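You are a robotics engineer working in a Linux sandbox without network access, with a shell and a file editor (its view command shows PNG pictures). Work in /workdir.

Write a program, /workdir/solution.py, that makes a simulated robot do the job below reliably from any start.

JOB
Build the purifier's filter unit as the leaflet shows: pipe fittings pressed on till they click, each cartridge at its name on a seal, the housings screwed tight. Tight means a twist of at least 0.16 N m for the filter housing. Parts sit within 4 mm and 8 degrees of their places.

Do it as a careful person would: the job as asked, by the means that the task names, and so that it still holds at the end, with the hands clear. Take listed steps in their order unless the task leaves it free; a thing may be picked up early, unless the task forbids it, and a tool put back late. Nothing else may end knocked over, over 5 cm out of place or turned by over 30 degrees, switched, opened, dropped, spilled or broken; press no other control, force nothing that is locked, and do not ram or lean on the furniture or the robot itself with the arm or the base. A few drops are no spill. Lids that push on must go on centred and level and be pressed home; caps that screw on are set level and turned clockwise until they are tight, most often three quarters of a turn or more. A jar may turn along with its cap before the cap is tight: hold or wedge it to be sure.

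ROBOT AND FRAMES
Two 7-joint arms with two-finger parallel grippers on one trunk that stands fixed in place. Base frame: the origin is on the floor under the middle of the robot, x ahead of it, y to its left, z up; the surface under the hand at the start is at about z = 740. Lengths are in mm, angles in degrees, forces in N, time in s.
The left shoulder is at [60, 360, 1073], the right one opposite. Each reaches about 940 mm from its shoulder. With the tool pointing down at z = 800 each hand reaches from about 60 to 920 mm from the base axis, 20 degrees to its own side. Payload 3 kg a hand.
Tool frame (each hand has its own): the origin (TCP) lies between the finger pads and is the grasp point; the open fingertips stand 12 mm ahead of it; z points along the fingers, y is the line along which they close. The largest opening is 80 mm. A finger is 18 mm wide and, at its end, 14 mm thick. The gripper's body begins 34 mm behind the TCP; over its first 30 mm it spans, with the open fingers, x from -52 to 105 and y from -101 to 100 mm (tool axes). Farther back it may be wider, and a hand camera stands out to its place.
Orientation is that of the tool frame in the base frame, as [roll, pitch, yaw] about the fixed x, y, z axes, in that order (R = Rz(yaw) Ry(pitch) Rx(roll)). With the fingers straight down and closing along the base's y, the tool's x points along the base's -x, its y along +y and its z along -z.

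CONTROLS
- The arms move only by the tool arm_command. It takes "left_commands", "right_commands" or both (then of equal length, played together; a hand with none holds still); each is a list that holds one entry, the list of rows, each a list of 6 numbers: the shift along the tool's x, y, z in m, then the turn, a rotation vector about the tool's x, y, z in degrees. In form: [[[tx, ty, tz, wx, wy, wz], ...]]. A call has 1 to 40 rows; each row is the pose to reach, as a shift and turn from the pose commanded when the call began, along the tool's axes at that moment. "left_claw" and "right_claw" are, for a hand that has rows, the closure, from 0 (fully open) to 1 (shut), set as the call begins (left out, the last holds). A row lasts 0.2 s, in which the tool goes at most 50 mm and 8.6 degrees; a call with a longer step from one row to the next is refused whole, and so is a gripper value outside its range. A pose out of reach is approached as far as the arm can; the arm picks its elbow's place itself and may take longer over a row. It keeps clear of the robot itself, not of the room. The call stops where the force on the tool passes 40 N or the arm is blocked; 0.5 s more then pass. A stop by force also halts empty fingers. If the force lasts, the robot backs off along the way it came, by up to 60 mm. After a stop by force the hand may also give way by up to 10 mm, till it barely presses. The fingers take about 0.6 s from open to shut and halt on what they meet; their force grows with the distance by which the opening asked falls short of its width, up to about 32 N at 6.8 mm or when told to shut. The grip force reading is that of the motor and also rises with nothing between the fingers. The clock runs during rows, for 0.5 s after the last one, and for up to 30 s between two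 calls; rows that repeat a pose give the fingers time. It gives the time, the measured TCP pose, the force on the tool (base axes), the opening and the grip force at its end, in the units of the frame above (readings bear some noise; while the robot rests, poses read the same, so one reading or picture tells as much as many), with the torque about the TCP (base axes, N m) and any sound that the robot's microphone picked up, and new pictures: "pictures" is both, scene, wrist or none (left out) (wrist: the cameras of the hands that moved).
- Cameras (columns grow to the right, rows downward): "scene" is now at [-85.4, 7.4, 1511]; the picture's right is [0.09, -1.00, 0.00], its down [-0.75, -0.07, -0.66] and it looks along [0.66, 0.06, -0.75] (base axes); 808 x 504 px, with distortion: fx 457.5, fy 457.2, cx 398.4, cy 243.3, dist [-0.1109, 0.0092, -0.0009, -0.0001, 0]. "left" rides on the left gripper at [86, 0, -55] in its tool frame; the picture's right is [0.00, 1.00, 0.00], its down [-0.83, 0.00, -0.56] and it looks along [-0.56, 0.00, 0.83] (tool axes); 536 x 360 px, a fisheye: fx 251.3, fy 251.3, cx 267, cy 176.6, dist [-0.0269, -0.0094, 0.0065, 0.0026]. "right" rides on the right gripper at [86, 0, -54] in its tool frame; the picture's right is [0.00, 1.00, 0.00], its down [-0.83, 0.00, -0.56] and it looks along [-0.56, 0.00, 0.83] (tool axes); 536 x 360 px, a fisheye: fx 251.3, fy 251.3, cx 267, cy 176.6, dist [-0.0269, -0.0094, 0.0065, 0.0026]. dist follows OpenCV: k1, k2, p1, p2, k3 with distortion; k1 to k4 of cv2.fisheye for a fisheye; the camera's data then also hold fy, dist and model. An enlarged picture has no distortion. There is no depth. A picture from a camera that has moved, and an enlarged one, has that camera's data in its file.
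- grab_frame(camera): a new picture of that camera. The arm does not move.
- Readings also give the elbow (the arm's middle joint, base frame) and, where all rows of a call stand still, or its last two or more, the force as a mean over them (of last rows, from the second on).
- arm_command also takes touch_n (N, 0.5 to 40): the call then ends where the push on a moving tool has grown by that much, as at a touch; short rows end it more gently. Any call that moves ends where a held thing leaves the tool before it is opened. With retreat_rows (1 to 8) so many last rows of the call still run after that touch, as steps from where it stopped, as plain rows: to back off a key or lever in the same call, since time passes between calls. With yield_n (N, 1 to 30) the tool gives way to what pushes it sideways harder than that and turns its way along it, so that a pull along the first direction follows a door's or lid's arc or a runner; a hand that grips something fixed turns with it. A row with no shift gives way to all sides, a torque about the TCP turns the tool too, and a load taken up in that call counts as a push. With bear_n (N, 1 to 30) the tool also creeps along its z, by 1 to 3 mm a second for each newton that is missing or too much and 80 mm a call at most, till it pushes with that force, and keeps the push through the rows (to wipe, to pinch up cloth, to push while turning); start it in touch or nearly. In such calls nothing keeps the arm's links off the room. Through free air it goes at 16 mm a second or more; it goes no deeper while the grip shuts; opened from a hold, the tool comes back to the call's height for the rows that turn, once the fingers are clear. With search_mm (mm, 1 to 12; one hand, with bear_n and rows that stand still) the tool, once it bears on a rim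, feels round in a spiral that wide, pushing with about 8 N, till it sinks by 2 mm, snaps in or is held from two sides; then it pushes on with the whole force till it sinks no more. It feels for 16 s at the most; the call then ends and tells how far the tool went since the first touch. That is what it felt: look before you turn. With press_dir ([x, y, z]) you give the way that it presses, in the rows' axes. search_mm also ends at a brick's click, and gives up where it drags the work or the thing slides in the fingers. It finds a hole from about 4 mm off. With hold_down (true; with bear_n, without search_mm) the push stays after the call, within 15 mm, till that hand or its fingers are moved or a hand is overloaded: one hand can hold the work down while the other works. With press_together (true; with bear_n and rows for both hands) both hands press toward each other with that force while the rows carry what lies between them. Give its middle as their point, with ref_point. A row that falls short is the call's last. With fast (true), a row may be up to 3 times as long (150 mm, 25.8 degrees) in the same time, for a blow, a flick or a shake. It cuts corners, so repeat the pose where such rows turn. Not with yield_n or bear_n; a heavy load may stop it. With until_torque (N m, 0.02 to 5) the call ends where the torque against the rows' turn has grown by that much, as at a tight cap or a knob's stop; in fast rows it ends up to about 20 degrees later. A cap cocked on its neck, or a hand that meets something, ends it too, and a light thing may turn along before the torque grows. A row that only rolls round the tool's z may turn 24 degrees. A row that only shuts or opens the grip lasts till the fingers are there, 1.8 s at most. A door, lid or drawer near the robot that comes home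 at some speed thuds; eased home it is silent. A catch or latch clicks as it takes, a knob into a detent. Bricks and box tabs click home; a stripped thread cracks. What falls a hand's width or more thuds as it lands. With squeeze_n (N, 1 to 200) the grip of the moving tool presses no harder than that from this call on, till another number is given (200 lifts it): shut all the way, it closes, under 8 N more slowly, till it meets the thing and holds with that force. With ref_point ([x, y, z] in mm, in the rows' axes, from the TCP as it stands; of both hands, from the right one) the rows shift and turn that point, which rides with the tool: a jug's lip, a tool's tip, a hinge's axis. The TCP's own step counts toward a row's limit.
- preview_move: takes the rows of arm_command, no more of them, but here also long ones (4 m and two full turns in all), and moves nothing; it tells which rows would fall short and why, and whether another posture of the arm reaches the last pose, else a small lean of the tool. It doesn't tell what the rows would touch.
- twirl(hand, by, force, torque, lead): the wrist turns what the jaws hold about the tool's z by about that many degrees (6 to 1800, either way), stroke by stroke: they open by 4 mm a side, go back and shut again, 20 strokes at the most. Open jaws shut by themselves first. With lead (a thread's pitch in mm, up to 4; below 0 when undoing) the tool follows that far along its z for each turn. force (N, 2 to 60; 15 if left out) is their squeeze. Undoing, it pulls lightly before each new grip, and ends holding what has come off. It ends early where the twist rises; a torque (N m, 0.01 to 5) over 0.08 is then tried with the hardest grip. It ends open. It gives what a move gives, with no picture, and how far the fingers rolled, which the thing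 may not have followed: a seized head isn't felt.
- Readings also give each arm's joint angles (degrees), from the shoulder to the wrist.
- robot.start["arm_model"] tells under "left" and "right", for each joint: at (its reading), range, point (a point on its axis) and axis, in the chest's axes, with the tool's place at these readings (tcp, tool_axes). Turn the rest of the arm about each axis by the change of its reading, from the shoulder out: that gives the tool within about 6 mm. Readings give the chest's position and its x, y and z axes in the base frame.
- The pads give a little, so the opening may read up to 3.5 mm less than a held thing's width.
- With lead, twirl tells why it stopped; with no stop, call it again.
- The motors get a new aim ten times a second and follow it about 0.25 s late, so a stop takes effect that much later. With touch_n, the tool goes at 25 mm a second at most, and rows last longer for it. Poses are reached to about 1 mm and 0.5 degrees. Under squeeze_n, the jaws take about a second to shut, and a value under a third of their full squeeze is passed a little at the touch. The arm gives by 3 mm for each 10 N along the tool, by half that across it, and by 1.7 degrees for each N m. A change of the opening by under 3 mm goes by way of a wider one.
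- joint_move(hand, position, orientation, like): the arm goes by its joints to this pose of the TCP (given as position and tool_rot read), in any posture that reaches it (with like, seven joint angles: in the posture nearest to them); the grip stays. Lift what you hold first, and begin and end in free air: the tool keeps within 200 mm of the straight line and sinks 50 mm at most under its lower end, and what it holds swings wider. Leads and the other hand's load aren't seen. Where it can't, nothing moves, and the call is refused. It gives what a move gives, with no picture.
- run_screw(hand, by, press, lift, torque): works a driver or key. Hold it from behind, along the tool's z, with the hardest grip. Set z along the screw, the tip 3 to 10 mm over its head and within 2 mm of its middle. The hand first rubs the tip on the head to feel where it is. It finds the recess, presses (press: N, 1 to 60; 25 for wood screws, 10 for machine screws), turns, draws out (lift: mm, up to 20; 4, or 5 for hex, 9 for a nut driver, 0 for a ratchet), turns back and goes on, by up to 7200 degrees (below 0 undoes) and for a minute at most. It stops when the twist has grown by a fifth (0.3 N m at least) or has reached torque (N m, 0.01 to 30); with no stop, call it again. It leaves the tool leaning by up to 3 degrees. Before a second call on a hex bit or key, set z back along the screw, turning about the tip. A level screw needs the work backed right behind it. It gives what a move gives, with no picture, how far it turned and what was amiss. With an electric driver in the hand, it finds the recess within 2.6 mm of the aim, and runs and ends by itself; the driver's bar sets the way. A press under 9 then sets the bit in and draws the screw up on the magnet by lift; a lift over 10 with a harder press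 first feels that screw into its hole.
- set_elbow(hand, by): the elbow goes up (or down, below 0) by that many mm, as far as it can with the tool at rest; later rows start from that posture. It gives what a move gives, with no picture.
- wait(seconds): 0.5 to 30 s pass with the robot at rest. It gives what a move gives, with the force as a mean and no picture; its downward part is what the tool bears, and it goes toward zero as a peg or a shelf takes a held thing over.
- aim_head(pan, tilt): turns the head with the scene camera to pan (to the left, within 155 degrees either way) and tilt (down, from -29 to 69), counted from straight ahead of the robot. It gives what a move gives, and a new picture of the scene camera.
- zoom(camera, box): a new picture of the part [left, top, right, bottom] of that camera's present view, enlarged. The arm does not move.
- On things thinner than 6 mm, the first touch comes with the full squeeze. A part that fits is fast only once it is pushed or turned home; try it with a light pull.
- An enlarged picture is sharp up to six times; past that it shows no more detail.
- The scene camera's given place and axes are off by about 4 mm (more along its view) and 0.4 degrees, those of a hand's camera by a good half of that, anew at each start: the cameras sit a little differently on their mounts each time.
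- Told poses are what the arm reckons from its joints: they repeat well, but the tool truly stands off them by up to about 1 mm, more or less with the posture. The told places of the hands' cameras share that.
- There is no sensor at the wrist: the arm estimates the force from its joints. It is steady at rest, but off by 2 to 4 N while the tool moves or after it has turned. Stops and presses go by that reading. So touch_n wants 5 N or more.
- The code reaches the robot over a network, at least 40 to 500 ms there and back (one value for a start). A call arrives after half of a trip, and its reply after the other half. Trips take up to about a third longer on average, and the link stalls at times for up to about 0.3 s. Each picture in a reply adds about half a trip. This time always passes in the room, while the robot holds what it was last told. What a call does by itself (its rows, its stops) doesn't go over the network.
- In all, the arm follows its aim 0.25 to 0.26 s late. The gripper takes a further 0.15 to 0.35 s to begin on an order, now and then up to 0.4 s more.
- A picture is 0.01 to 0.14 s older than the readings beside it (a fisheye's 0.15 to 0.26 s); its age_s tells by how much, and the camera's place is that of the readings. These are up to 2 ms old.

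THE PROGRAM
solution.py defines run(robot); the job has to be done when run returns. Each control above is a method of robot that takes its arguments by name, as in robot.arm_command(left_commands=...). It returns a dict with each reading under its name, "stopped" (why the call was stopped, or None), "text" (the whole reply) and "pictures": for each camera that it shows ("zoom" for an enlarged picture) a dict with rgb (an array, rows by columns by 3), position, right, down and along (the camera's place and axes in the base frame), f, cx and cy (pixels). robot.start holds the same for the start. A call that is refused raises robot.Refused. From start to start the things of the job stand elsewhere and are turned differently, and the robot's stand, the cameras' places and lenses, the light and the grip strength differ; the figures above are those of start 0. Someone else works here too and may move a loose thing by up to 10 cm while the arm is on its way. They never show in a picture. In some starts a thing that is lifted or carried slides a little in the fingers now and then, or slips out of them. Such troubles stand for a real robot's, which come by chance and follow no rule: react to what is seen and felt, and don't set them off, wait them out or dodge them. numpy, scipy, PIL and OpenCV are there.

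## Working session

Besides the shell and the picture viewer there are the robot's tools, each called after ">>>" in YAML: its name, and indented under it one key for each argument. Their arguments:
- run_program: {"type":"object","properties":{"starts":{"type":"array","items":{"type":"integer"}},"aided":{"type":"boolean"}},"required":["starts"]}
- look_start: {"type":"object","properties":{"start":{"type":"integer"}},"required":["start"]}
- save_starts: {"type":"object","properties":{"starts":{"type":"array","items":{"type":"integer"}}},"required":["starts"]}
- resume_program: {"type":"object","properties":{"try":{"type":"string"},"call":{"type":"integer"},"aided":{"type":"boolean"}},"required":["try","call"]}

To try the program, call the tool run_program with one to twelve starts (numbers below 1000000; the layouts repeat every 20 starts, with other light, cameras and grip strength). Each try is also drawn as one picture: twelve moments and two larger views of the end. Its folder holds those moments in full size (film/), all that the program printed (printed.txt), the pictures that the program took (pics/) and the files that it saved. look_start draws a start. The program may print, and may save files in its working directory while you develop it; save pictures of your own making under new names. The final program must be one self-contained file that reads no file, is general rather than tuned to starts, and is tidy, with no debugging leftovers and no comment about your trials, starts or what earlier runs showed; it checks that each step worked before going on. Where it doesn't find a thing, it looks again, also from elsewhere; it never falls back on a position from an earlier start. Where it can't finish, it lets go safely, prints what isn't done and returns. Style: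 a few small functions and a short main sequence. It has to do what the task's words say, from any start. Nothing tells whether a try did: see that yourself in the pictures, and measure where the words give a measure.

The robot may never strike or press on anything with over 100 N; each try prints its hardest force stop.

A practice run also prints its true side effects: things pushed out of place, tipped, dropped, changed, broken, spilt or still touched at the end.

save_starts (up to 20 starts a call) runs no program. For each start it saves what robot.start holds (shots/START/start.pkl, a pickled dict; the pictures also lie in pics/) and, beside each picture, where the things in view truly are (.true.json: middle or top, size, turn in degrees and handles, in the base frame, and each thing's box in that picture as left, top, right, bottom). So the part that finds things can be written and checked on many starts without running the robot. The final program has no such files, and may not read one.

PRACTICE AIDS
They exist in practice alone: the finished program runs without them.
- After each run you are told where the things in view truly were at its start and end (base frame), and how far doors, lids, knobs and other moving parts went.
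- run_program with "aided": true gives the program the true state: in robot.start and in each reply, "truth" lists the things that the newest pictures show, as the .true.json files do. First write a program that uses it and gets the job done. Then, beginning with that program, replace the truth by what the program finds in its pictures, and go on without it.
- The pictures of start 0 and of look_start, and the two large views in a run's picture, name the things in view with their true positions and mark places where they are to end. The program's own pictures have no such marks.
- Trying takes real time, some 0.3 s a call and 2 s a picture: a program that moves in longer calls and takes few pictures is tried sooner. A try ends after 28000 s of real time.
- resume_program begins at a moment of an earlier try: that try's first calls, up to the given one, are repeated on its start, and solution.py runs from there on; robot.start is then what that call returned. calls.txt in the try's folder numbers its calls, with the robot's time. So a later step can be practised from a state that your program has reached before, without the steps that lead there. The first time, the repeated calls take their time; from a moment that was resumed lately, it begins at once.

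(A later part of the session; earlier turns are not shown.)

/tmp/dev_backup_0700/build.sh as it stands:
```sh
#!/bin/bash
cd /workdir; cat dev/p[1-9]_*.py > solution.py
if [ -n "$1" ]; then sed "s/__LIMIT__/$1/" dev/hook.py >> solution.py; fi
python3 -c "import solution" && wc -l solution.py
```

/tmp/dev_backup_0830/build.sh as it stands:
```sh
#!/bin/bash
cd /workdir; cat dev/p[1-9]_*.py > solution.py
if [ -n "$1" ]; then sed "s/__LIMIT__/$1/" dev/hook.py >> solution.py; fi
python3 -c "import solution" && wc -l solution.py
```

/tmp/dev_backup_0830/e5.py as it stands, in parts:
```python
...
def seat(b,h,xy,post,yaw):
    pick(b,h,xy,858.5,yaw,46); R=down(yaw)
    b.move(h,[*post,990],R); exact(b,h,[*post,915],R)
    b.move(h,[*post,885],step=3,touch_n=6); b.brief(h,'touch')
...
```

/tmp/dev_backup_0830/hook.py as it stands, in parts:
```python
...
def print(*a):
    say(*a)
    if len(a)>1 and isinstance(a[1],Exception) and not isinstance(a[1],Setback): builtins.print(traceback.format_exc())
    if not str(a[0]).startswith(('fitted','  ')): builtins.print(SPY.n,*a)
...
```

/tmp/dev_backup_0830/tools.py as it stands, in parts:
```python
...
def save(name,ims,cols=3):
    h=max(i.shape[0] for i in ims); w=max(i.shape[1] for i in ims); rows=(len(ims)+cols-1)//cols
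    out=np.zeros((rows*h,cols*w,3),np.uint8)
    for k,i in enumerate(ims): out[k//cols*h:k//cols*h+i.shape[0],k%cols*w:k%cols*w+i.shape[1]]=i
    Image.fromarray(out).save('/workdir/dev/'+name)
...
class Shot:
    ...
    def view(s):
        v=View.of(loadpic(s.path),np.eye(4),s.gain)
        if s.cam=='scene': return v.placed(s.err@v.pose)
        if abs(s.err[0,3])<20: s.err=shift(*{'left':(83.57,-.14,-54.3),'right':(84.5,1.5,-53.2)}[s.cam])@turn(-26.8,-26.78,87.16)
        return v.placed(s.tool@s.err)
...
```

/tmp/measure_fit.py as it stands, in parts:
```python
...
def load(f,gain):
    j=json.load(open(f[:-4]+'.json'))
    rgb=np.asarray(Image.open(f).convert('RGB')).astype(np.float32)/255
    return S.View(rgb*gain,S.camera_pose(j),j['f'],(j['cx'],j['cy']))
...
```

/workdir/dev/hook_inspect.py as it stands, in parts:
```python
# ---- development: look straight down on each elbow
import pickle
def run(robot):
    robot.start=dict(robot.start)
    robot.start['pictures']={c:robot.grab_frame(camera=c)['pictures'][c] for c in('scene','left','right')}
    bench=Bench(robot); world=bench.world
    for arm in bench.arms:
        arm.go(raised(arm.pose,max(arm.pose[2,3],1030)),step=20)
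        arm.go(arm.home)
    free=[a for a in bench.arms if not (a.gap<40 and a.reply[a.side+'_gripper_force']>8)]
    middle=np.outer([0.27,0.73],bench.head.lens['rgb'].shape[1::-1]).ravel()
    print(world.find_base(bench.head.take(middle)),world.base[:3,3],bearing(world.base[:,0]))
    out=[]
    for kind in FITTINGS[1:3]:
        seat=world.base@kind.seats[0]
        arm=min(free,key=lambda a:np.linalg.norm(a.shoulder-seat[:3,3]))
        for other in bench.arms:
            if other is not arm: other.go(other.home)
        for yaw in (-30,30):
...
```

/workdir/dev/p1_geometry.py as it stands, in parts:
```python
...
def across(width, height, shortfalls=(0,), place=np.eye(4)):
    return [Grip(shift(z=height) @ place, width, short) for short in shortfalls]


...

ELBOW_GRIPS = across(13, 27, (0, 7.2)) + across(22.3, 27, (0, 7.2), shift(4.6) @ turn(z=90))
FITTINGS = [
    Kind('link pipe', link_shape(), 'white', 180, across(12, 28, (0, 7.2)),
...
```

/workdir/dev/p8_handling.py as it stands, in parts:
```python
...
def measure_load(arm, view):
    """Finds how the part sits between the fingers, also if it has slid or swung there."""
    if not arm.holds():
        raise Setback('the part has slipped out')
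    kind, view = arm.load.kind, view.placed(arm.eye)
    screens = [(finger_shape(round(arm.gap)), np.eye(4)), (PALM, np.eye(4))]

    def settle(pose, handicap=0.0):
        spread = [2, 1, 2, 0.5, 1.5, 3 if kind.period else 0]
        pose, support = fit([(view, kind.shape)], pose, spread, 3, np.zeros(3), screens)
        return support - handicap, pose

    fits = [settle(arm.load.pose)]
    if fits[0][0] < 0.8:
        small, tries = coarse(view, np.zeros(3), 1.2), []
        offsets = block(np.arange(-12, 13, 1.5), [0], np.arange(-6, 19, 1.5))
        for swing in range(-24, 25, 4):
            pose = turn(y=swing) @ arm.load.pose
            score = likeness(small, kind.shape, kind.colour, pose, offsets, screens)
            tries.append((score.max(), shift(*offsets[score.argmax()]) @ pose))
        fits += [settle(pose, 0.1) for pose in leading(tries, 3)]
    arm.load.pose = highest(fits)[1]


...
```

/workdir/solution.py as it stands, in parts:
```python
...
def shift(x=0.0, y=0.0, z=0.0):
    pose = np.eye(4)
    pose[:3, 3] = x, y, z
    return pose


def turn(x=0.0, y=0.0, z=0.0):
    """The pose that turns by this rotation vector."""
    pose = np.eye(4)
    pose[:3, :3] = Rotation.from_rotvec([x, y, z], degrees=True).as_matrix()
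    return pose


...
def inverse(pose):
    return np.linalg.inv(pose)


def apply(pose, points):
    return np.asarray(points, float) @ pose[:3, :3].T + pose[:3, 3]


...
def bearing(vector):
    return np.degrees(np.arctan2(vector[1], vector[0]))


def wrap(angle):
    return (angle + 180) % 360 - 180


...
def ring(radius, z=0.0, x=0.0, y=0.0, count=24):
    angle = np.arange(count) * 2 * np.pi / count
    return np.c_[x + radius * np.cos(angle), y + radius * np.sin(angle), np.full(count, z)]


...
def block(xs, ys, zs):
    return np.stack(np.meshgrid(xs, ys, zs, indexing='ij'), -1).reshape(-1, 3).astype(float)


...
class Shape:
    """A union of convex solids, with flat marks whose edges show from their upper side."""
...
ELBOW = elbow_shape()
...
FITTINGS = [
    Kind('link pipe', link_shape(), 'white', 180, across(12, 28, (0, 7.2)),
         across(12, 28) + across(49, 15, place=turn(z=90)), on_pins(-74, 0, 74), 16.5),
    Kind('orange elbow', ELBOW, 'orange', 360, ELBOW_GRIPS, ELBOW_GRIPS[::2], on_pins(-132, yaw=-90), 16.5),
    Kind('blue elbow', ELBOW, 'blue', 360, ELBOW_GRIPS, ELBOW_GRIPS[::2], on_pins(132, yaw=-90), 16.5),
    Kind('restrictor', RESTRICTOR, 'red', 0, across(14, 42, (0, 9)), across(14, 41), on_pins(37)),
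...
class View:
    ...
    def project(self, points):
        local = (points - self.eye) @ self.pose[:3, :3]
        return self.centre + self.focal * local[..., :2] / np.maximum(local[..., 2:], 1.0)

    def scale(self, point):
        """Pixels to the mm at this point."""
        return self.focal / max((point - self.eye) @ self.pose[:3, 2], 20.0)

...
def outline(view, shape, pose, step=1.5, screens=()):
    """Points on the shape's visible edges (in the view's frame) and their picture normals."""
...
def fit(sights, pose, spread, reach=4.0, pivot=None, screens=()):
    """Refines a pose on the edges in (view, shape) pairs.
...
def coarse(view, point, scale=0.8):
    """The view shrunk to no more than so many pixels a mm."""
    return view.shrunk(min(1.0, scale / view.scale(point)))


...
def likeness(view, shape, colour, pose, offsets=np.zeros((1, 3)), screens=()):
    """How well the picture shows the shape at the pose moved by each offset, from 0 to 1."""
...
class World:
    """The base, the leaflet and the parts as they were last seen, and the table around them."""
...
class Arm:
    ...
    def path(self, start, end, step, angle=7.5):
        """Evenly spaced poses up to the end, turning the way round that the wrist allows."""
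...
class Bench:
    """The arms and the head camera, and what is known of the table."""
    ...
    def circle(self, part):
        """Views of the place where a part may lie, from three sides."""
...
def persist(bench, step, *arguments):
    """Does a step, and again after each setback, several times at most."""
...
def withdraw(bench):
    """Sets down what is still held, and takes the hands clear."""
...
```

View /tmp/inhand.png

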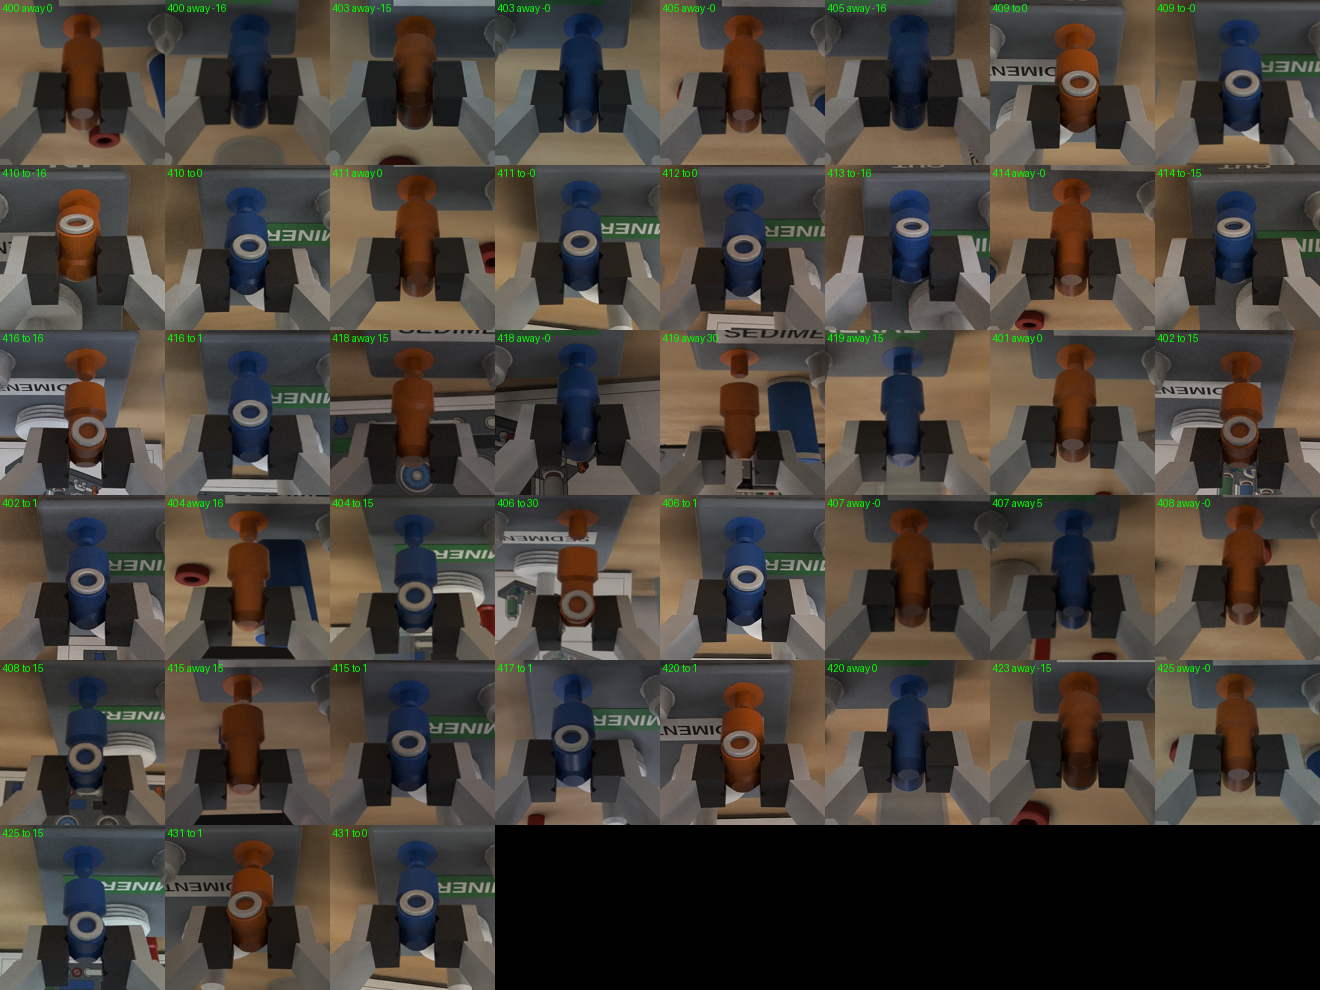

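```bash
cd /workdir && cat > /tmp/elb4.py <<'E'
import sys,glob,os,json,pickle
sys.path.insert(0,'/tmp'); sys.path.insert(0,'/workdir')
import numpy as np, cv2
from PIL import Image,ImageDraw
import solution as S
from measure_fit import load
along_x=S.shift(z=27)@S.turn(y=90)
NEW=S.Shape(S.ELBOW.solids,[S.apply(along_x,S.ring(r,15.8)) for r in (5,3)])
TRUE={('431',1):5.3,('431',2):-1.2,('419',1):0,('419',2):-2.2,('407',1):5.6,('407',2):4.4}
def locate(v,kind,z,yaw,near=None):
    # the elbow on the plane z, nearest the picture's middle
    ray=v.pose[:3,:3]@np.r_[(np.array(v.rgb.shape[1::-1])/2-v.centre)/v.focal,1]
    mid=v.eye+ray*(z+8-v.eye[2])/ray[2] if near is None else near
    pose=S.shift(mid[0],mid[1],z)@S.turn(z=yaw)
    offs=S.block(np.arange(-24,25,1.5),np.arange(-24,25,1.5),[0])
    sc=S.likeness(S.coarse(v,mid,1.2),kind.shape,kind.colour,pose,offs)
    return S.shift(*offs[sc.argmax()])@pose
def yawfit(v,shape,p):
    for reach in (3,3): p,s=S.fit([(v,shape)],p,[4,4,0,0,0,12],reach,S.apply(p,shape.centre))
    return p,s
if __name__=='__main__':
  tiles=[]
  for e in pickle.load(open('/tmp/elbows.pkl','rb')):
    kind=S.FITTINGS[e['k']]; seat=e['base']@kind.seats[0]; vs=[load(f,np.float32(1)) for f in e['files']]
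    eye=S.apply(S.inverse(seat),vs[4].eye); side=0 if eye[0]>0 else 180
    heading=lambda v: S.bearing(v.pose[:,0])-90+side      # the spout's yaw if it lay exactly along the pads
    tool=S.wrap(heading(vs[4])-S.bearing(seat[:,0])); tilt=56-np.degrees(np.arcsin(-vs[4].pose[2,2]))
    if abs(tool)>90: heading=lambda v: S.bearing(v.pose[:,0])+90+side; tool=S.wrap(heading(vs[4])-S.bearing(seat[:,0]))
    txt=f"{e['run'][-3:]} {kind.colour[:4]} {'to  ' if side==0 else 'away'} tilt {tilt:3.0f} tool {tool:+.1f} |"
    for i,z in ((1,740),(4,768)):
        v=vs[i]; p0=locate(v,kind,z,heading(v),None if i==1 else seat[:3,3])
        r=[yawfit(v,sh,p0) for sh in (S.ELBOW,NEW)]
        txt+=(' pre' if i==1 else ' post')+''.join(f' {S.wrap(S.bearing(p[:,0])-heading(v)):+5.1f}({s:.2f})' for p,s in r)+' |'
        p=r[1][0]; c=v.project(S.apply(p,NEW.centre)); zf=220/(56*v.scale(p[:3,3]))
        M=np.float32([[zf,0,80-zf*c[0]],[0,zf,110-zf*c[1]]])
        im=cv2.warpAffine((v.rgb*330).clip(0,255).astype(np.uint8),M,(160,220),flags=cv2.INTER_CUBIC)
        for q in v.project(S.outline(v,NEW,p,1.2)[0]): cv2.circle(im,tuple(int(round(a)) for a in M@np.r_[q,1]),0,(0,255,0),-1)
        im=Image.fromarray(im); ImageDraw.Draw(im).text((2,2),f"{e['run'][-3:]} {'pre' if i==1 else 'post'} {S.wrap(S.bearing(p[:,0])-heading(v)):+.1f}",fill=(255,255,0)); tiles.append(im)
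    print(txt,TRUE.get((e['run'][-3:],e['k']),''))
  M=Image.new('RGB',(1280,220*4))
  for i,t in enumerate(tiles[-32:]): M.paste(t,(160*(i%8),220*(i//8)))
  M.save('/tmp/elb4.png')
E
OMP_NUM_THREADS=1 timeout 560 python3 /tmp/elb4.py
```

```text
400 oran away tilt  -0 tool -1.0 | pre  -2.5(0.89)  -2.5(0.89) | post  +0.6(0.88)  +0.6(0.88) | 
400 blue away tilt -16 tool -0.7 | pre  -1.4(0.91)  -1.4(0.91) | post  -0.2(0.83)  -0.2(0.83) | 
403 oran away tilt -15 tool -1.2 | pre  +0.0(0.71)  +0.0(0.71) | post  -0.0(0.96)  -0.0(0.96) | 
403 blue away tilt  -0 tool -1.0 | pre  +0.8(0.68)  +0.8(0.68) | post  +2.2(0.63)  +2.2(0.63) | 
405 oran away tilt  -0 tool +1.2 | pre  +0.4(0.66)  +0.4(0.66) | post  +1.6(0.69)  +1.6(0.69) | 
405 blue away tilt -17 tool +1.0 | pre  +1.1(0.68)  +1.1(0.68) | post  -0.5(0.92)  -0.5(0.92) | 
409 oran to   tilt   1 tool +1.0 | pre  -1.3(0.71)  +3.7(0.67) | post  -2.1(0.78)  -1.6(0.88) | 
409 blue to   tilt   1 tool +1.9 | pre  -3.1(0.99)  -4.6(0.87) | post  +0.6(0.73)  -0.2(0.77) | 
410 oran to   tilt -15 tool +0.1 | pre  +3.4(0.56)  +2.2(0.71) | post  +2.3(0.74)  +2.5(0.83) | 
410 blue to   tilt   1 tool -0.8 | pre  +1.5(0.65)  -1.6(0.72) | post  -4.3(0.72)  -3.3(0.81) | 
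411 oran away tilt  -0 tool -0.2 | pre  -0.3(0.77)  -0.3(0.77) | post  -0.3(0.91)  -0.3(0.91) | 
411 blue to   tilt   1 tool +0.9 | pre  +2.8(0.92)  +0.9(0.85) | post  -1.8(0.81)  +1.1(0.87) | 
412 blue to   tilt   1 tool -1.3 | pre  +0.2(1.00)  -1.6(0.89) | post  +2.5(0.78)  -0.5(0.78) | 
413 blue to   tilt -15 tool -0.1 | pre  +1.1(0.60)  +1.0(0.69) | post  +0.5(0.81)  -2.2(0.79) | 
414 oran away tilt  -1 tool +1.2 | pre  +1.2(0.85)  +1.2(0.85) | post  -0.6(0.87)  -0.6(0.87) | 
414 blue to   tilt -15 tool -1.3 | pre  -0.1(1.00)  -0.2(0.91) | post  +1.5(0.85)  +0.3(0.79) | 
416 oran to   tilt  16 tool +2.5 | pre  +1.0(0.52)  -0.2(0.62) | post  +0.5(0.73)  -1.5(0.80) | 
416 blue to   tilt   1 tool +1.0 | pre  +8.4(0.61)  +0.7(0.61) | post  +5.9(0.76)  +0.5(0.81) | 
418 oran away tilt  16 tool +0.1 | pre  +1.4(0.59)  +1.4(0.59) | post  +1.4(0.71)  +1.4(0.71) | 
418 blue away tilt  -0 tool -1.2 | pre  -0.4(0.79)  -0.4(0.79) | post  +0.4(0.85)  +0.4(0.85) | 
419 oran away tilt  30 tool +0.9 | pre  +3.1(0.40)  +3.1(0.40) | post  -1.7(0.49)  -1.7(0.49) | 0
419 blue away tilt  15 tool -0.1 | pre  +2.6(0.40)  +2.6(0.40) | post  -0.3(0.57)  -0.3(0.57) | -2.2
401 oran away tilt   0 tool +1.0 | pre  +0.0(0.71)  +0.0(0.71) | post  +0.7(0.67)  +0.7(0.67) | 
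402 oran to   tilt  15 tool +3.5 | pre  +1.1(0.76)  +1.6(0.82) | post  +1.8(0.82)  +2.1(0.80) | 
402 blue to   tilt   1 tool +1.1 | pre  +1.1(0.98)  +1.7(0.89) | post  -0.6(0.89)  -0.6(0.87) | 
404 oran away tilt  16 tool +0.1 | pre  -0.4(0.67)  -0.4(0.67) | post  +0.5(0.88)  +0.5(0.88) | 
404 blue to   tilt  16 tool -1.9 | pre  -0.8(0.75)  -1.2(0.78) | post  -3.1(0.71)  -0.5(0.79) | 
406 oran to   tilt  29 tool +1.6 | pre  -0.8(0.85)  -0.6(0.73) | post  +0.6(0.80)  -0.9(0.77) | 
406 blue to   tilt   1 tool +0.9 | pre  +0.6(0.84)  -0.8(0.83) | post  +0.6(0.85)  -3.0(0.90) | 
407 oran away tilt   0 tool +0.9 | pre  +0.2(0.84)  +0.2(0.84) | post  +3.5(0.83)  +3.5(0.83) | 5.6
407 blue away tilt   4 tool +0.6 | pre  +1.7(0.82)  +1.7(0.82) | post  +1.8(0.86)  +1.8(0.86) | 4.4
408 oran away tilt  -0 tool +0.1 | pre  +1.0(0.97)  +1.0(0.97) | post  -2.8(0.84)  -2.8(0.84) | 
408 blue to   tilt  15 tool -0.0 | pre  +2.1(0.82)  +2.7(0.72) | post  -1.3(0.84)  +0.0(0.81) | 
415 oran away tilt  16 tool +0.2 | pre  -0.4(0.72)  -0.4(0.72) | post  +0.8(0.59)  +0.8(0.59) | 
415 blue to   tilt   1 tool +1.5 | pre  +0.3(0.69)  +1.1(0.70) | post  -2.3(0.86)  +0.6(0.90) | 
417 blue to   tilt   1 tool -2.0 | pre  -0.4(0.87)  +3.1(0.78) | post  +1.0(0.82)  +3.3(0.84) | 
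420 oran to   tilt   1 tool -1.0 | pre  -0.3(0.98)  -4.0(0.87) | post  -1.8(0.80)  -4.8(0.78) | 
420 blue away tilt   0 tool -0.3 | pre  +1.1(0.87)  +1.1(0.87) | post  +1.5(0.91)  +1.5(0.91) | 
423 oran away tilt -15 tool -0.6 | pre  +0.2(0.99)  +0.2(0.99) | post  -0.2(0.81)  -0.2(0.81) | 
425 oran away tilt  -0 tool -0.5 | pre  -0.8(0.70)  -0.8(0.70) | post  +0.7(0.75)  +0.7(0.75) | 
425 blue to   tilt  16 tool +0.6 | pre  -0.1(0.68)  -0.9(0.68) | post  -1.1(0.76)  +0.1(0.89) | 
431 oran to   tilt   1 tool +0.6 | pre  +6.2(0.87)  -4.4(0.76) | post  +7.8(0.74)  -2.7(0.65) | 5.3
431 blue to   tilt   1 tool -0.5 | pre  -2.2(0.79)  +3.8(0.78) | post  -5.4(0.78)  +0.7(0.81) | -1.2
```

View /tmp/elb4.png

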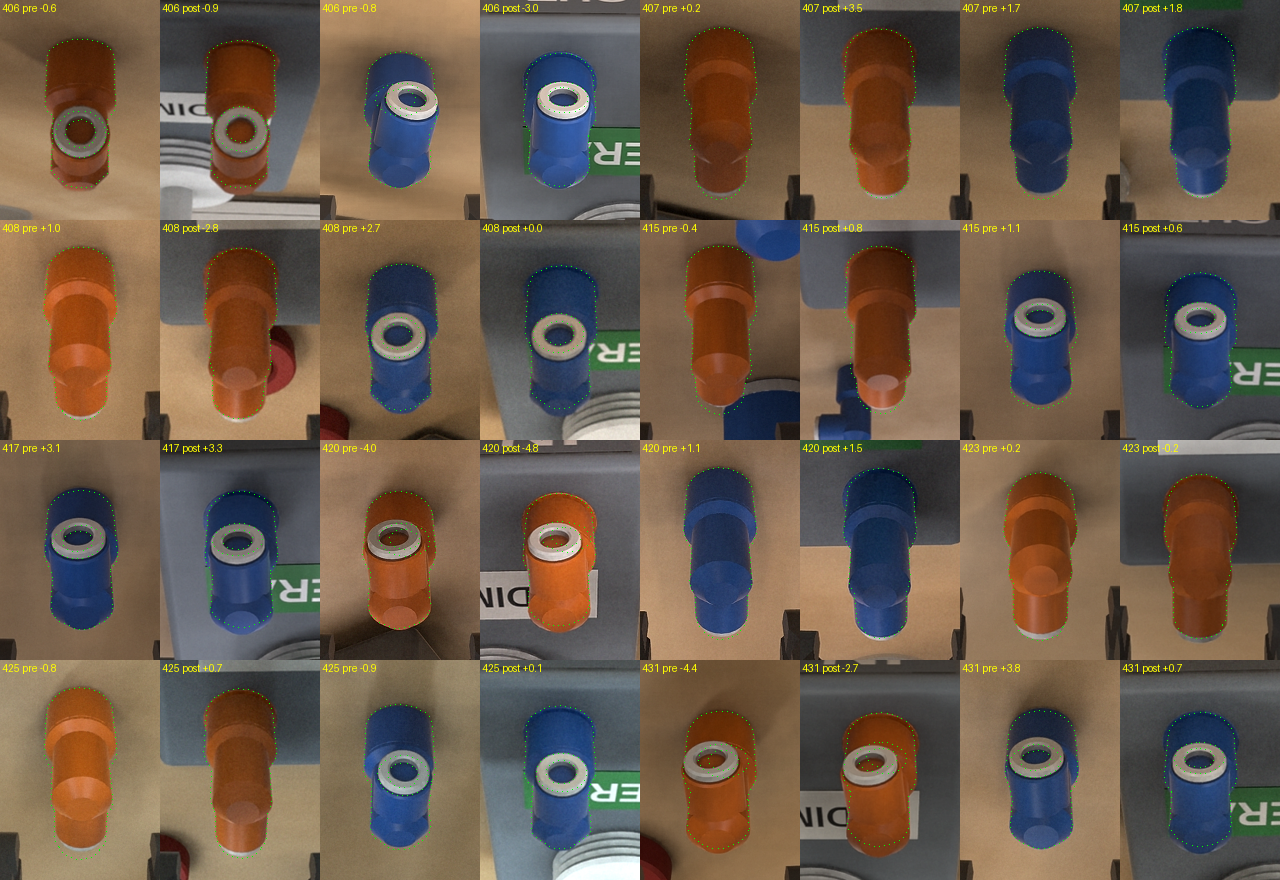

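```bash
cd /workdir && python3 - <<'E'
p='dev/p8_handling.py'; s=open(p).read()
old='''    """Finds how the part sits between the fingers, also if it has slid or swung there."""
'''
new='''    """Finds how the part sits between the fingers, also if it has slid or swung there.

    An elbow is seen along its spout, which tells less about its turn than the pads beside it do.
    """
'''
assert s.count(old)==1; s=s.replace(old,new)
old="spread = [2, 1, 2, 0.5, 1.5, 3 if kind.period else 0]"
assert s.count(old)==1; s=s.replace(old,"spread = [2, 1, 2, 0.5, 1.5, 3 if kind.period == 180 else 0]")
open(p,'w').write(s)
E
dev/build.sh && diff solution.py /tmp/solution_0830.py; cp solution.py /tmp/solution_1230.py
python3 - <<'E'
s=open('/workdir/dev/hook_inspect.py').read()
head='''
import pickle
_relocate=World.relocate
def _askew(self,part,view,screens):
    score=_relocate(self,part,view,screens)
    if part.kind.period==360 and np.linalg.norm(view.eye-part.middle)<165:
        part.pose=part.pose@turn(z=12 if part.kind.colour=='orange' else -12); print('askew',part.kind.name)
    return score
World.relocate=_askew
def run(robot):
    robot.start=dict(robot.start)
    robot.start['pictures']={c:robot.grab_frame(camera=c)['pictures'][c] for c in('scene','left','right')}
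    bench=Bench(robot); world=bench.world
    persist(bench,fetch_base)
    for kind in FITTINGS[1:3]: persist(bench,install,kind,kind.seats[0]); print('fitted',kind.name)
    withdraw(bench); free=bench.arms
'''
tail=s[s.index('    out=[]'):]
open('/workdir/dev/hook_askew.py','w').write(head+tail)
E
cat /tmp/solution_1230.py dev/hook_askew.py > solution.py && python3 -c "import solution" && echo ok
```

```text
1888 solution.py
1490,1493c1490
<     """Finds how the part sits between the fingers, also if it has slid or swung there.
< 
<     An elbow is seen along its spout, which tells less about its turn than the pads beside it do.
<     """
---
>     """Finds how the part sits between the fingers, also if it has slid or swung there."""
1500c1497
<         spread = [2, 1, 2, 0.5, 1.5, 3 if kind.period == 180 else 0]
---
>         spread = [2, 1, 2, 0.5, 1.5, 3 if kind.period else 0]
ok
```

>>> resume_program:
  try: "021_start406"
  call: 2

```text
start 406: the program ran to its end; ended at 330 s after 175 calls; force stops 0; side effects: none; picture: runs/025_start406/film.png
truly, at the start (base frame, mm): filter base middle [689.0, 148.0, 774.0], turned -90.0 degrees; rubber seal middle [545.0, 248.0, 745.0], turned 160.0 degrees; sediment cartridge middle [507.0, -49.0, 776.0], turned -7.0 degrees; rubber seal middle [432.0, -49.0, 745.0], turned 164.0 degrees; carbon cartridge middle [500.0, 369.0, 776.0], turned 164.0 degrees; rubber seal middle [427.0, 385.0, 745.0], turned -124.0 degrees; membrane cartridge middle [581.0, 373.0, 776.0], turned -107.0 degrees; rubber seal middle [387.0, -121.0, 745.0], turned 116.0 degrees; mineral cartridge middle [577.0, -100.0, 776.0], turned 81.0 degrees; filter housing middle [657.0, 391.0, 800.0], turned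 -3.0 degrees; filter housing middle [665.0, -96.0, 800.0], turned -58.0 degrees; filter housing middle [881.0, 411.0, 800.0], turned 144.0 degrees; filter housing middle [757.0, -120.0, 800.0], turned 114.0 degrees; link pipe middle [439.0, 245.0, 757.0], turned 30.0 degrees; link pipe middle [448.0, 32.0, 757.0], turned -145.0 degrees; link pipe middle [548.0, 146.0, 757.0], turned -163.0 degrees
truly, at the end (base frame, mm): filter base middle [689.0, 148.0, 774.0], turned -90.0 degrees; rubber seal middle [545.0, 248.0, 745.0], turned 160.0 degrees; sediment cartridge middle [507.0, -49.0, 776.0], turned -7.0 degrees; rubber seal middle [432.0, -49.0, 745.0], turned 164.0 degrees; carbon cartridge middle [500.0, 369.0, 776.0], turned 164.0 degrees; rubber seal middle [427.0, 385.0, 745.0], turned -124.0 degrees; membrane cartridge middle [581.0, 373.0, 776.0], turned -107.0 degrees; rubber seal middle [387.0, -121.0, 745.0], turned 116.0 degrees; mineral cartridge middle [390.0, -230.0, 776.0], turned 36.0 degrees; filter housing middle [339.0, 121.0, 800.0], turned -48.0 degrees; filter housing middle [338.0, -12.0, 800.0], turned -43.0 degrees; filter housing middle [881.0, 411.0, 800.0], turned 144.0 degrees; filter housing middle [757.0, -120.0, 800.0], turned 114.0 degrees; link pipe middle [439.0, 245.0, 757.0], turned 30.0 degrees; link pipe middle [448.0, 32.0, 757.0], turned -145.0 degrees; link pipe middle [548.0, 146.0, 757.0], turned -163.0 degrees
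askew orange elbow
fitted orange elbow
askew blue elbow
fitted blue elbow
```

>>> resume_program:
  try: "021_start420"
  call: 2

```text
start 420: the program ran to its end; ended at 265 s after 161 calls; force stops 0; side effects: none; picture: runs/026_start420/film.png
truly, at the start (base frame, mm): filter base middle [683.0, 13.0, 774.0], turned -90.0 degrees; rubber seal middle [479.0, 130.0, 745.0], turned -145.0 degrees; sediment cartridge middle [569.0, -233.0, 776.0], turned -21.0 degrees; rubber seal middle [568.0, -41.0, 745.0], turned 40.0 degrees; carbon cartridge middle [527.0, 293.0, 776.0], turned -108.0 degrees; rubber seal middle [557.0, 177.0, 745.0], turned -178.0 degrees; membrane cartridge middle [583.0, 84.0, 776.0], turned 85.0 degrees; rubber seal middle [405.0, -273.0, 745.0], turned 121.0 degrees; mineral cartridge middle [648.0, -281.0, 776.0], turned -151.0 degrees; filter housing middle [653.0, 265.0, 800.0], turned -149.0 degrees; filter housing middle [745.0, -219.0, 800.0], turned -83.0 degrees; filter housing middle [743.0, 238.0, 800.0], turned -101.0 degrees; filter housing middle [838.0, -296.0, 800.0], turned -135.0 degrees; link pipe middle [528.0, -103.0, 757.0], turned 5.0 degrees; link pipe middle [426.0, 12.0, 757.0], turned 24.0 degrees; link pipe middle [470.0, -103.0, 757.0], turned -95.0 degrees
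truly, at the end (base frame, mm): filter base middle [683.0, 13.0, 774.0], turned -90.0 degrees; rubber seal middle [479.0, 130.0, 745.0], turned -145.0 degrees; sediment cartridge middle [569.0, -233.0, 776.0], turned -21.0 degrees; rubber seal middle [568.0, -41.0, 745.0], turned 40.0 degrees; carbon cartridge middle [527.0, 293.0, 776.0], turned -108.0 degrees; rubber seal middle [557.0, 177.0, 745.0], turned -178.0 degrees; membrane cartridge middle [583.0, 84.0, 776.0], turned 85.0 degrees; rubber seal middle [405.0, -273.0, 745.0], turned 121.0 degrees; mineral cartridge middle [648.0, -281.0, 776.0], turned -151.0 degrees; filter housing middle [380.0, 102.0, 800.0], turned -179.0 degrees; filter housing middle [380.0, -91.0, 800.0], turned -53.0 degrees; filter housing middle [743.0, 238.0, 800.0], turned -101.0 degrees; filter housing middle [838.0, -296.0, 800.0], turned -135.0 degrees; link pipe middle [528.0, -103.0, 757.0], turned 5.0 degrees; link pipe middle [426.0, 12.0, 757.0], turned 24.0 degrees; link pipe middle [470.0, -103.0, 757.0], turned -95.0 degrees
askew orange elbow
fitted orange elbow
askew blue elbow
fitted blue elbow
```

```bash
cd /workdir && cp /tmp/solution_0830.py solution.py && mkdir -p /tmp/old_insp && for d in runs/02[234]_*; do mv $d/inspect.pkl /tmp/old_insp/$(basename $d).pkl; done; python3 /tmp/insp.py
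```

```text
406 orange elbow yaw +1.6 s 0.67 [-0.3 -0.1  0.2] eye [  0.  -1. 192.]
406 orange elbow yaw +0.2 s 0.69 [0.3 0.3 0.3] eye [ -0.  -0. 193.]
406 blue elbow yaw -6.9 s 0.74 [-0.3  0.3  0.1] eye [  0.   0. 192.]
406 blue elbow yaw -3.7 s 0.76 [0.  0.  0.2] eye [ -1.   0. 192.]
420 orange elbow yaw -3.3 s 0.74 [ 0.2 -0.6  0.3] eye [ -0.  -0. 193.]
420 orange elbow yaw -4.0 s 0.68 [-0.4 -0.1  0.2] eye [  0.  -1. 195.]
420 blue elbow yaw +1.2 s 0.69 [-0.  -0.2  0.3] eye [ -0.  -1. 194.]
420 blue elbow yaw +1.5 s 0.82 [-0.3 -0.1  0.3] eye [  0.   0. 193.]
```

View /tmp/insp.png

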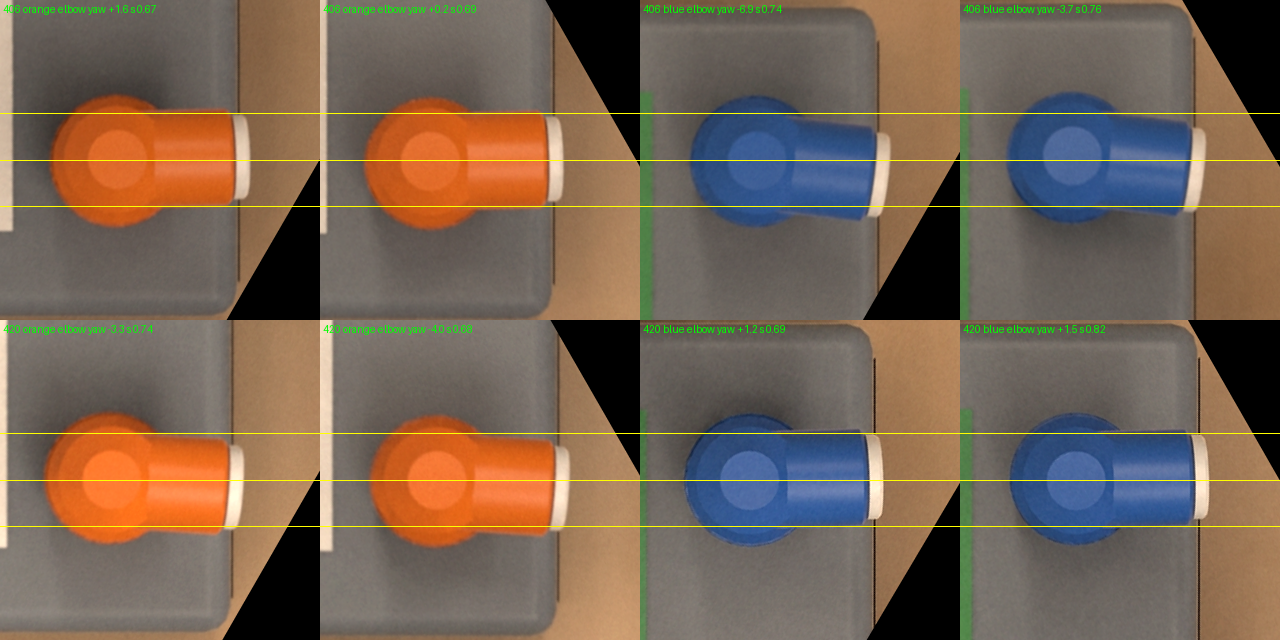

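```bash
cd /workdir && python3 - <<'E'
p='dev/p1_geometry.py'; s=open(p).read()
old="ELBOW_GRIPS = across(13, 27, (0, 7.2)) + across(22.3, 27, (0, 7.2), shift(4.6) @ turn(z=90))\n"
new="# The firm grip lies toward the spout, so that the pads keep it in line.\nELBOW_GRIPS = across(13, 27, (0, 7.2), shift(3.5)) + across(22.3, 27, (0, 7.2), shift(4.6) @ turn(z=90))\n"
assert s.count(old)==1; open(p,'w').write(s.replace(old,new))
E
dev/build.sh && diff solution.py /tmp/solution_0830.py | grep -c '^[<>]'; awk 'length>110' solution.py | wc -l; cp solution.py /tmp/solution_1230.py
for d in runs/02[56]_*; do mv $d/inspect.pkl /tmp/old_insp/$(basename $d).pkl; done
cat /tmp/solution_1230.py dev/hook_askew.py > solution.py && python3 -c "import solution" && echo ok
```

```text
1889 solution.py
10
0
ok
```

>>> resume_program:
  try: "021_start406"
  call: 2

```text
start 406: the program ran to its end; ended at 328 s after 171 calls; force stops 0; side effects: none; picture: runs/027_start406/film.png
truly, at the start (base frame, mm): filter base middle [689.0, 148.0, 774.0], turned -90.0 degrees; rubber seal middle [545.0, 248.0, 745.0], turned 160.0 degrees; sediment cartridge middle [507.0, -49.0, 776.0], turned -7.0 degrees; rubber seal middle [432.0, -49.0, 745.0], turned 164.0 degrees; carbon cartridge middle [500.0, 369.0, 776.0], turned 164.0 degrees; rubber seal middle [427.0, 385.0, 745.0], turned -124.0 degrees; membrane cartridge middle [581.0, 373.0, 776.0], turned -107.0 degrees; rubber seal middle [387.0, -121.0, 745.0], turned 116.0 degrees; mineral cartridge middle [577.0, -100.0, 776.0], turned 81.0 degrees; filter housing middle [657.0, 391.0, 800.0], turned -3.0 degrees; filter housing middle [665.0, -96.0, 800.0], turned -58.0 degrees; filter housing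 middle [881.0, 411.0, 800.0], turned 144.0 degrees; filter housing middle [757.0, -120.0, 800.0], turned 114.0 degrees; link pipe middle [439.0, 245.0, 757.0], turned 30.0 degrees; link pipe middle [448.0, 32.0, 757.0], turned -145.0 degrees; link pipe middle [548.0, 146.0, 757.0], turned -163.0 degrees
truly, at the end (base frame, mm): filter base middle [689.0, 148.0, 774.0], turned -90.0 degrees; rubber seal middle [545.0, 248.0, 745.0], turned 160.0 degrees; sediment cartridge middle [507.0, -49.0, 776.0], turned -7.0 degrees; rubber seal middle [432.0, -49.0, 745.0], turned 164.0 degrees; carbon cartridge middle [500.0, 369.0, 776.0], turned 164.0 degrees; rubber seal middle [427.0, 385.0, 745.0], turned -124.0 degrees; membrane cartridge middle [581.0, 373.0, 776.0], turned -107.0 degrees; rubber seal middle [387.0, -121.0, 745.0], turned 116.0 degrees; mineral cartridge middle [390.0, -230.0, 776.0], turned 36.0 degrees; filter housing middle [350.0, 111.0, 800.0], turned -48.0 degrees; filter housing middle [340.0, -22.0, 800.0], turned -43.0 degrees; filter housing middle [881.0, 411.0, 800.0], turned 144.0 degrees; filter housing middle [757.0, -120.0, 800.0], turned 114.0 degrees; link pipe middle [439.0, 245.0, 757.0], turned 30.0 degrees; link pipe middle [448.0, 32.0, 757.0], turned -145.0 degrees; link pipe middle [548.0, 146.0, 757.0], turned -163.0 degrees
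askew orange elbow
fitted orange elbow
askew blue elbow
fitted blue elbow
```

>>> resume_program:
  try: "021_start420"
  call: 2

```text
start 420: the program ran to its end; ended at 279 s after 162 calls; force stops 0; side effects: none; picture: runs/028_start420/film.png
truly, at the start (base frame, mm): filter base middle [683.0, 13.0, 774.0], turned -90.0 degrees; rubber seal middle [479.0, 130.0, 745.0], turned -145.0 degrees; sediment cartridge middle [569.0, -233.0, 776.0], turned -21.0 degrees; rubber seal middle [568.0, -41.0, 745.0], turned 40.0 degrees; carbon cartridge middle [527.0, 293.0, 776.0], turned -108.0 degrees; rubber seal middle [557.0, 177.0, 745.0], turned -178.0 degrees; membrane cartridge middle [583.0, 84.0, 776.0], turned 85.0 degrees; rubber seal middle [405.0, -273.0, 745.0], turned 121.0 degrees; mineral cartridge middle [648.0, -281.0, 776.0], turned -151.0 degrees; filter housing middle [653.0, 265.0, 800.0], turned -149.0 degrees; filter housing middle [745.0, -219.0, 800.0], turned -83.0 degrees; filter housing middle [743.0, 238.0, 800.0], turned -101.0 degrees; filter housing middle [838.0, -296.0, 800.0], turned -135.0 degrees; link pipe middle [528.0, -103.0, 757.0], turned 5.0 degrees; link pipe middle [426.0, 12.0, 757.0], turned 24.0 degrees; link pipe middle [470.0, -103.0, 757.0], turned -95.0 degrees
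truly, at the end (base frame, mm): filter base middle [683.0, 14.0, 774.0], turned -90.0 degrees; rubber seal middle [479.0, 130.0, 745.0], turned -145.0 degrees; sediment cartridge middle [569.0, -233.0, 776.0], turned -21.0 degrees; rubber seal middle [568.0, -41.0, 745.0], turned 40.0 degrees; carbon cartridge middle [527.0, 293.0, 776.0], turned -108.0 degrees; rubber seal middle [557.0, 177.0, 745.0], turned -178.0 degrees; membrane cartridge middle [583.0, 84.0, 776.0], turned 85.0 degrees; rubber seal middle [405.0, -273.0, 745.0], turned 121.0 degrees; mineral cartridge middle [648.0, -281.0, 776.0], turned -151.0 degrees; filter housing middle [380.0, 101.0, 800.0], turned -179.0 degrees; filter housing middle [378.0, -91.0, 800.0], turned -53.0 degrees; filter housing middle [743.0, 238.0, 800.0], turned -101.0 degrees; filter housing middle [838.0, -296.0, 800.0], turned -135.0 degrees; link pipe middle [528.0, -103.0, 757.0], turned 5.0 degrees; link pipe middle [426.0, 12.0, 757.0], turned 24.0 degrees; link pipe middle [470.0, -103.0, 757.0], turned -95.0 degrees
askew orange elbow
setback: things stand otherwise than planned
askew orange elbow
fitted orange elbow
askew blue elbow
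fitted blue elbow
```

>>> resume_program:
  try: "021_start407"
  call: 2

```text
start 407: the program ran to its end; ended at 353 s after 205 calls; force stops 0; side effects: none; picture: runs/029_start407/film.png
truly, at the start (base frame, mm): filter base middle [675.0, 185.0, 774.0], turned -90.0 degrees; rubber seal middle [506.0, 472.0, 745.0], turned -59.0 degrees; sediment cartridge middle [550.0, 97.0, 776.0], turned -22.0 degrees; rubber seal middle [375.0, 17.0, 745.0], turned -132.0 degrees; carbon cartridge middle [701.0, 461.0, 776.0], turned 119.0 degrees; rubber seal middle [351.0, 348.0, 745.0], turned -156.0 degrees; membrane cartridge middle [553.0, 355.0, 776.0], turned -165.0 degrees; rubber seal middle [363.0, -94.0, 745.0], turned 40.0 degrees; mineral cartridge middle [554.0, -104.0, 776.0], turned 99.0 degrees; filter housing middle [649.0, 386.0, 800.0], turned -86.0 degrees; filter housing middle [663.0, -37.0, 800.0], turned -146.0 degrees; filter housing middle [766.0, 423.0, 800.0], turned 0.0 degrees; filter housing middle [831.0, -98.0, 800.0], turned -15.0 degrees; link pipe middle [505.0, 216.0, 757.0], turned -119.0 degrees; link pipe middle [435.0, 262.0, 757.0], turned 171.0 degrees; link pipe middle [395.0, 141.0, 757.0], turned 91.0 degrees
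truly, at the end (base frame, mm): filter base middle [675.0, 185.0, 774.0], turned -90.0 degrees; rubber seal middle [506.0, 472.0, 745.0], turned -59.0 degrees; sediment cartridge middle [550.0, 97.0, 776.0], turned -22.0 degrees; rubber seal middle [375.0, 17.0, 745.0], turned -132.0 degrees; carbon cartridge middle [701.0, 461.0, 776.0], turned 119.0 degrees; rubber seal middle [351.0, 348.0, 745.0], turned -156.0 degrees; membrane cartridge middle [319.0, 91.0, 776.0], turned -135.0 degrees; rubber seal middle [363.0, -94.0, 745.0], turned 40.0 degrees; mineral cartridge middle [554.0, -104.0, 776.0], turned 99.0 degrees; filter housing middle [450.0, -41.0, 800.0], turned -131.0 degrees; filter housing middle [320.0, -20.0, 800.0], turned -130.0 degrees; filter housing middle [766.0, 423.0, 800.0], turned 0.0 degrees; filter housing middle [831.0, -98.0, 800.0], turned -15.0 degrees; link pipe middle [505.0, 216.0, 757.0], turned -119.0 degrees; link pipe middle [435.0, 262.0, 757.0], turned 171.0 degrees; link pipe middle [395.0, 141.0, 757.0], turned 91.0 degrees
setback: stopped in row 9 (left hand): the held thing left the tool; the commanded pose is now the measured one
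askew orange elbow
fitted orange elbow
askew blue elbow
setback: the blue elbow is not where it was
askew blue elbow
fitted blue elbow
```

>>> resume_program:
  try: "021_start402"
  call: 2

```text
start 402: the program ran to its end; ended at 282 s after 135 calls; force stops 0; side effects: none; picture: runs/030_start402/film.png
truly, at the start (base frame, mm): filter base middle [705.0, 125.0, 774.0], turned -87.0 degrees; rubber seal middle [454.0, 280.0, 745.0], turned -109.0 degrees; sediment cartridge middle [559.0, 4.0, 776.0], turned 13.0 degrees; rubber seal middle [381.0, -19.0, 745.0], turned -63.0 degrees; carbon cartridge middle [560.0, 379.0, 776.0], turned 165.0 degrees; rubber seal middle [507.0, 436.0, 745.0], turned -11.0 degrees; membrane cartridge middle [546.0, 257.0, 776.0], turned -32.0 degrees; rubber seal middle [409.0, -76.0, 745.0], turned -146.0 degrees; mineral cartridge middle [507.0, -96.0, 776.0], turned 70.0 degrees; filter housing middle [666.0, 393.0, 800.0], turned -142.0 degrees; filter housing middle [701.0, -99.0, 800.0], turned -80.0 degrees; filter housing middle [758.0, 464.0, 800.0], turned 20.0 degrees; filter housing middle [847.0, -86.0, 800.0], turned 116.0 degrees; link pipe middle [473.0, 217.0, 757.0], turned 140.0 degrees; link pipe middle [581.0, 151.0, 757.0], turned -80.0 degrees; link pipe middle [547.0, 67.0, 757.0], turned -111.0 degrees
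truly, at the end (base frame, mm): filter base middle [705.0, 125.0, 774.0], turned -87.0 degrees; rubber seal middle [454.0, 280.0, 745.0], turned -109.0 degrees; sediment cartridge middle [559.0, 4.0, 776.0], turned 13.0 degrees; rubber seal middle [381.0, -19.0, 745.0], turned -63.0 degrees; carbon cartridge middle [560.0, 379.0, 776.0], turned 165.0 degrees; rubber seal middle [507.0, 436.0, 745.0], turned -11.0 degrees; membrane cartridge middle [546.0, 257.0, 776.0], turned -32.0 degrees; rubber seal middle [409.0, -76.0, 745.0], turned -146.0 degrees; mineral cartridge middle [507.0, -96.0, 776.0], turned 70.0 degrees; filter housing middle [666.0, 393.0, 800.0], turned -142.0 degrees; filter housing middle [331.0, 260.0, 800.0], turned -21.0 degrees; filter housing middle [758.0, 464.0, 800.0], turned 20.0 degrees; filter housing middle [847.0, -86.0, 800.0], turned 116.0 degrees; link pipe middle [473.0, 217.0, 757.0], turned 140.0 degrees; link pipe middle [581.0, 151.0, 757.0], turned -80.0 degrees; link pipe middle [547.0, 67.0, 757.0], turned -111.0 degrees
setback: things stand otherwise than planned
askew orange elbow
fitted orange elbow
askew blue elbow
fitted blue elbow
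```

```bash
cd /workdir && cp /tmp/solution_0830.py solution.py && python3 /tmp/insp.py
```

```text
406 orange elbow yaw -3.5 s 0.71 [-0.3  0.   0.2] eye [ -0.  -0. 193.]
406 orange elbow yaw -2.9 s 0.65 [-0.3  0.2  0.2] eye [ -1.   0. 192.]
406 blue elbow yaw -1.4 s 0.72 [-0.4  0.2  0.1] eye [ -0.  -0. 192.]
406 blue elbow yaw -1.8 s 0.74 [0.2 0.6 0.2] eye [ -0.  -1. 193.]
420 orange elbow yaw +3.1 s 0.73 [-0.  -1.   0.3] eye [  0.  -0. 194.]
420 orange elbow yaw +2.2 s 0.73 [-0.3 -0.1  0.3] eye [  1.  -0. 194.]
420 blue elbow yaw +1.6 s 0.78 [ 0.  -0.1  0.4] eye [ -0.   1. 193.]
420 blue elbow yaw +1.1 s 0.75 [-0.4 -0.   0.3] eye [ -1.   1. 193.]
407 orange elbow yaw +1.9 s 0.69 [-0.3 -0.3  0.3] eye [ -0.  -0. 192.]
407 orange elbow yaw +0.6 s 0.68 [-0.2 -0.1  0.2] eye [  0.  -0. 193.]
407 blue elbow yaw +2.4 s 0.76 [ 0.2 -0.2  0.2] eye [  0.  -0. 192.]
407 blue elbow yaw -0.9 s 0.68 [0.3 0.4 0.2] eye [  0.  -0. 192.]
402 orange elbow yaw -0.8 s 0.70 [-0.3  0.1  0.2] eye [  0.   1. 194.]
402 orange elbow yaw -2.6 s 0.76 [0.2 0.3 0.2] eye [  0.   0. 194.]
402 blue elbow yaw -0.8 s 0.84 [-0.2 -0.2  0.3] eye [ -0.   0. 190.]
402 blue elbow yaw -1.5 s 0.75 [-0.2  0.   0.3] eye [  1.  -0. 191.]
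```

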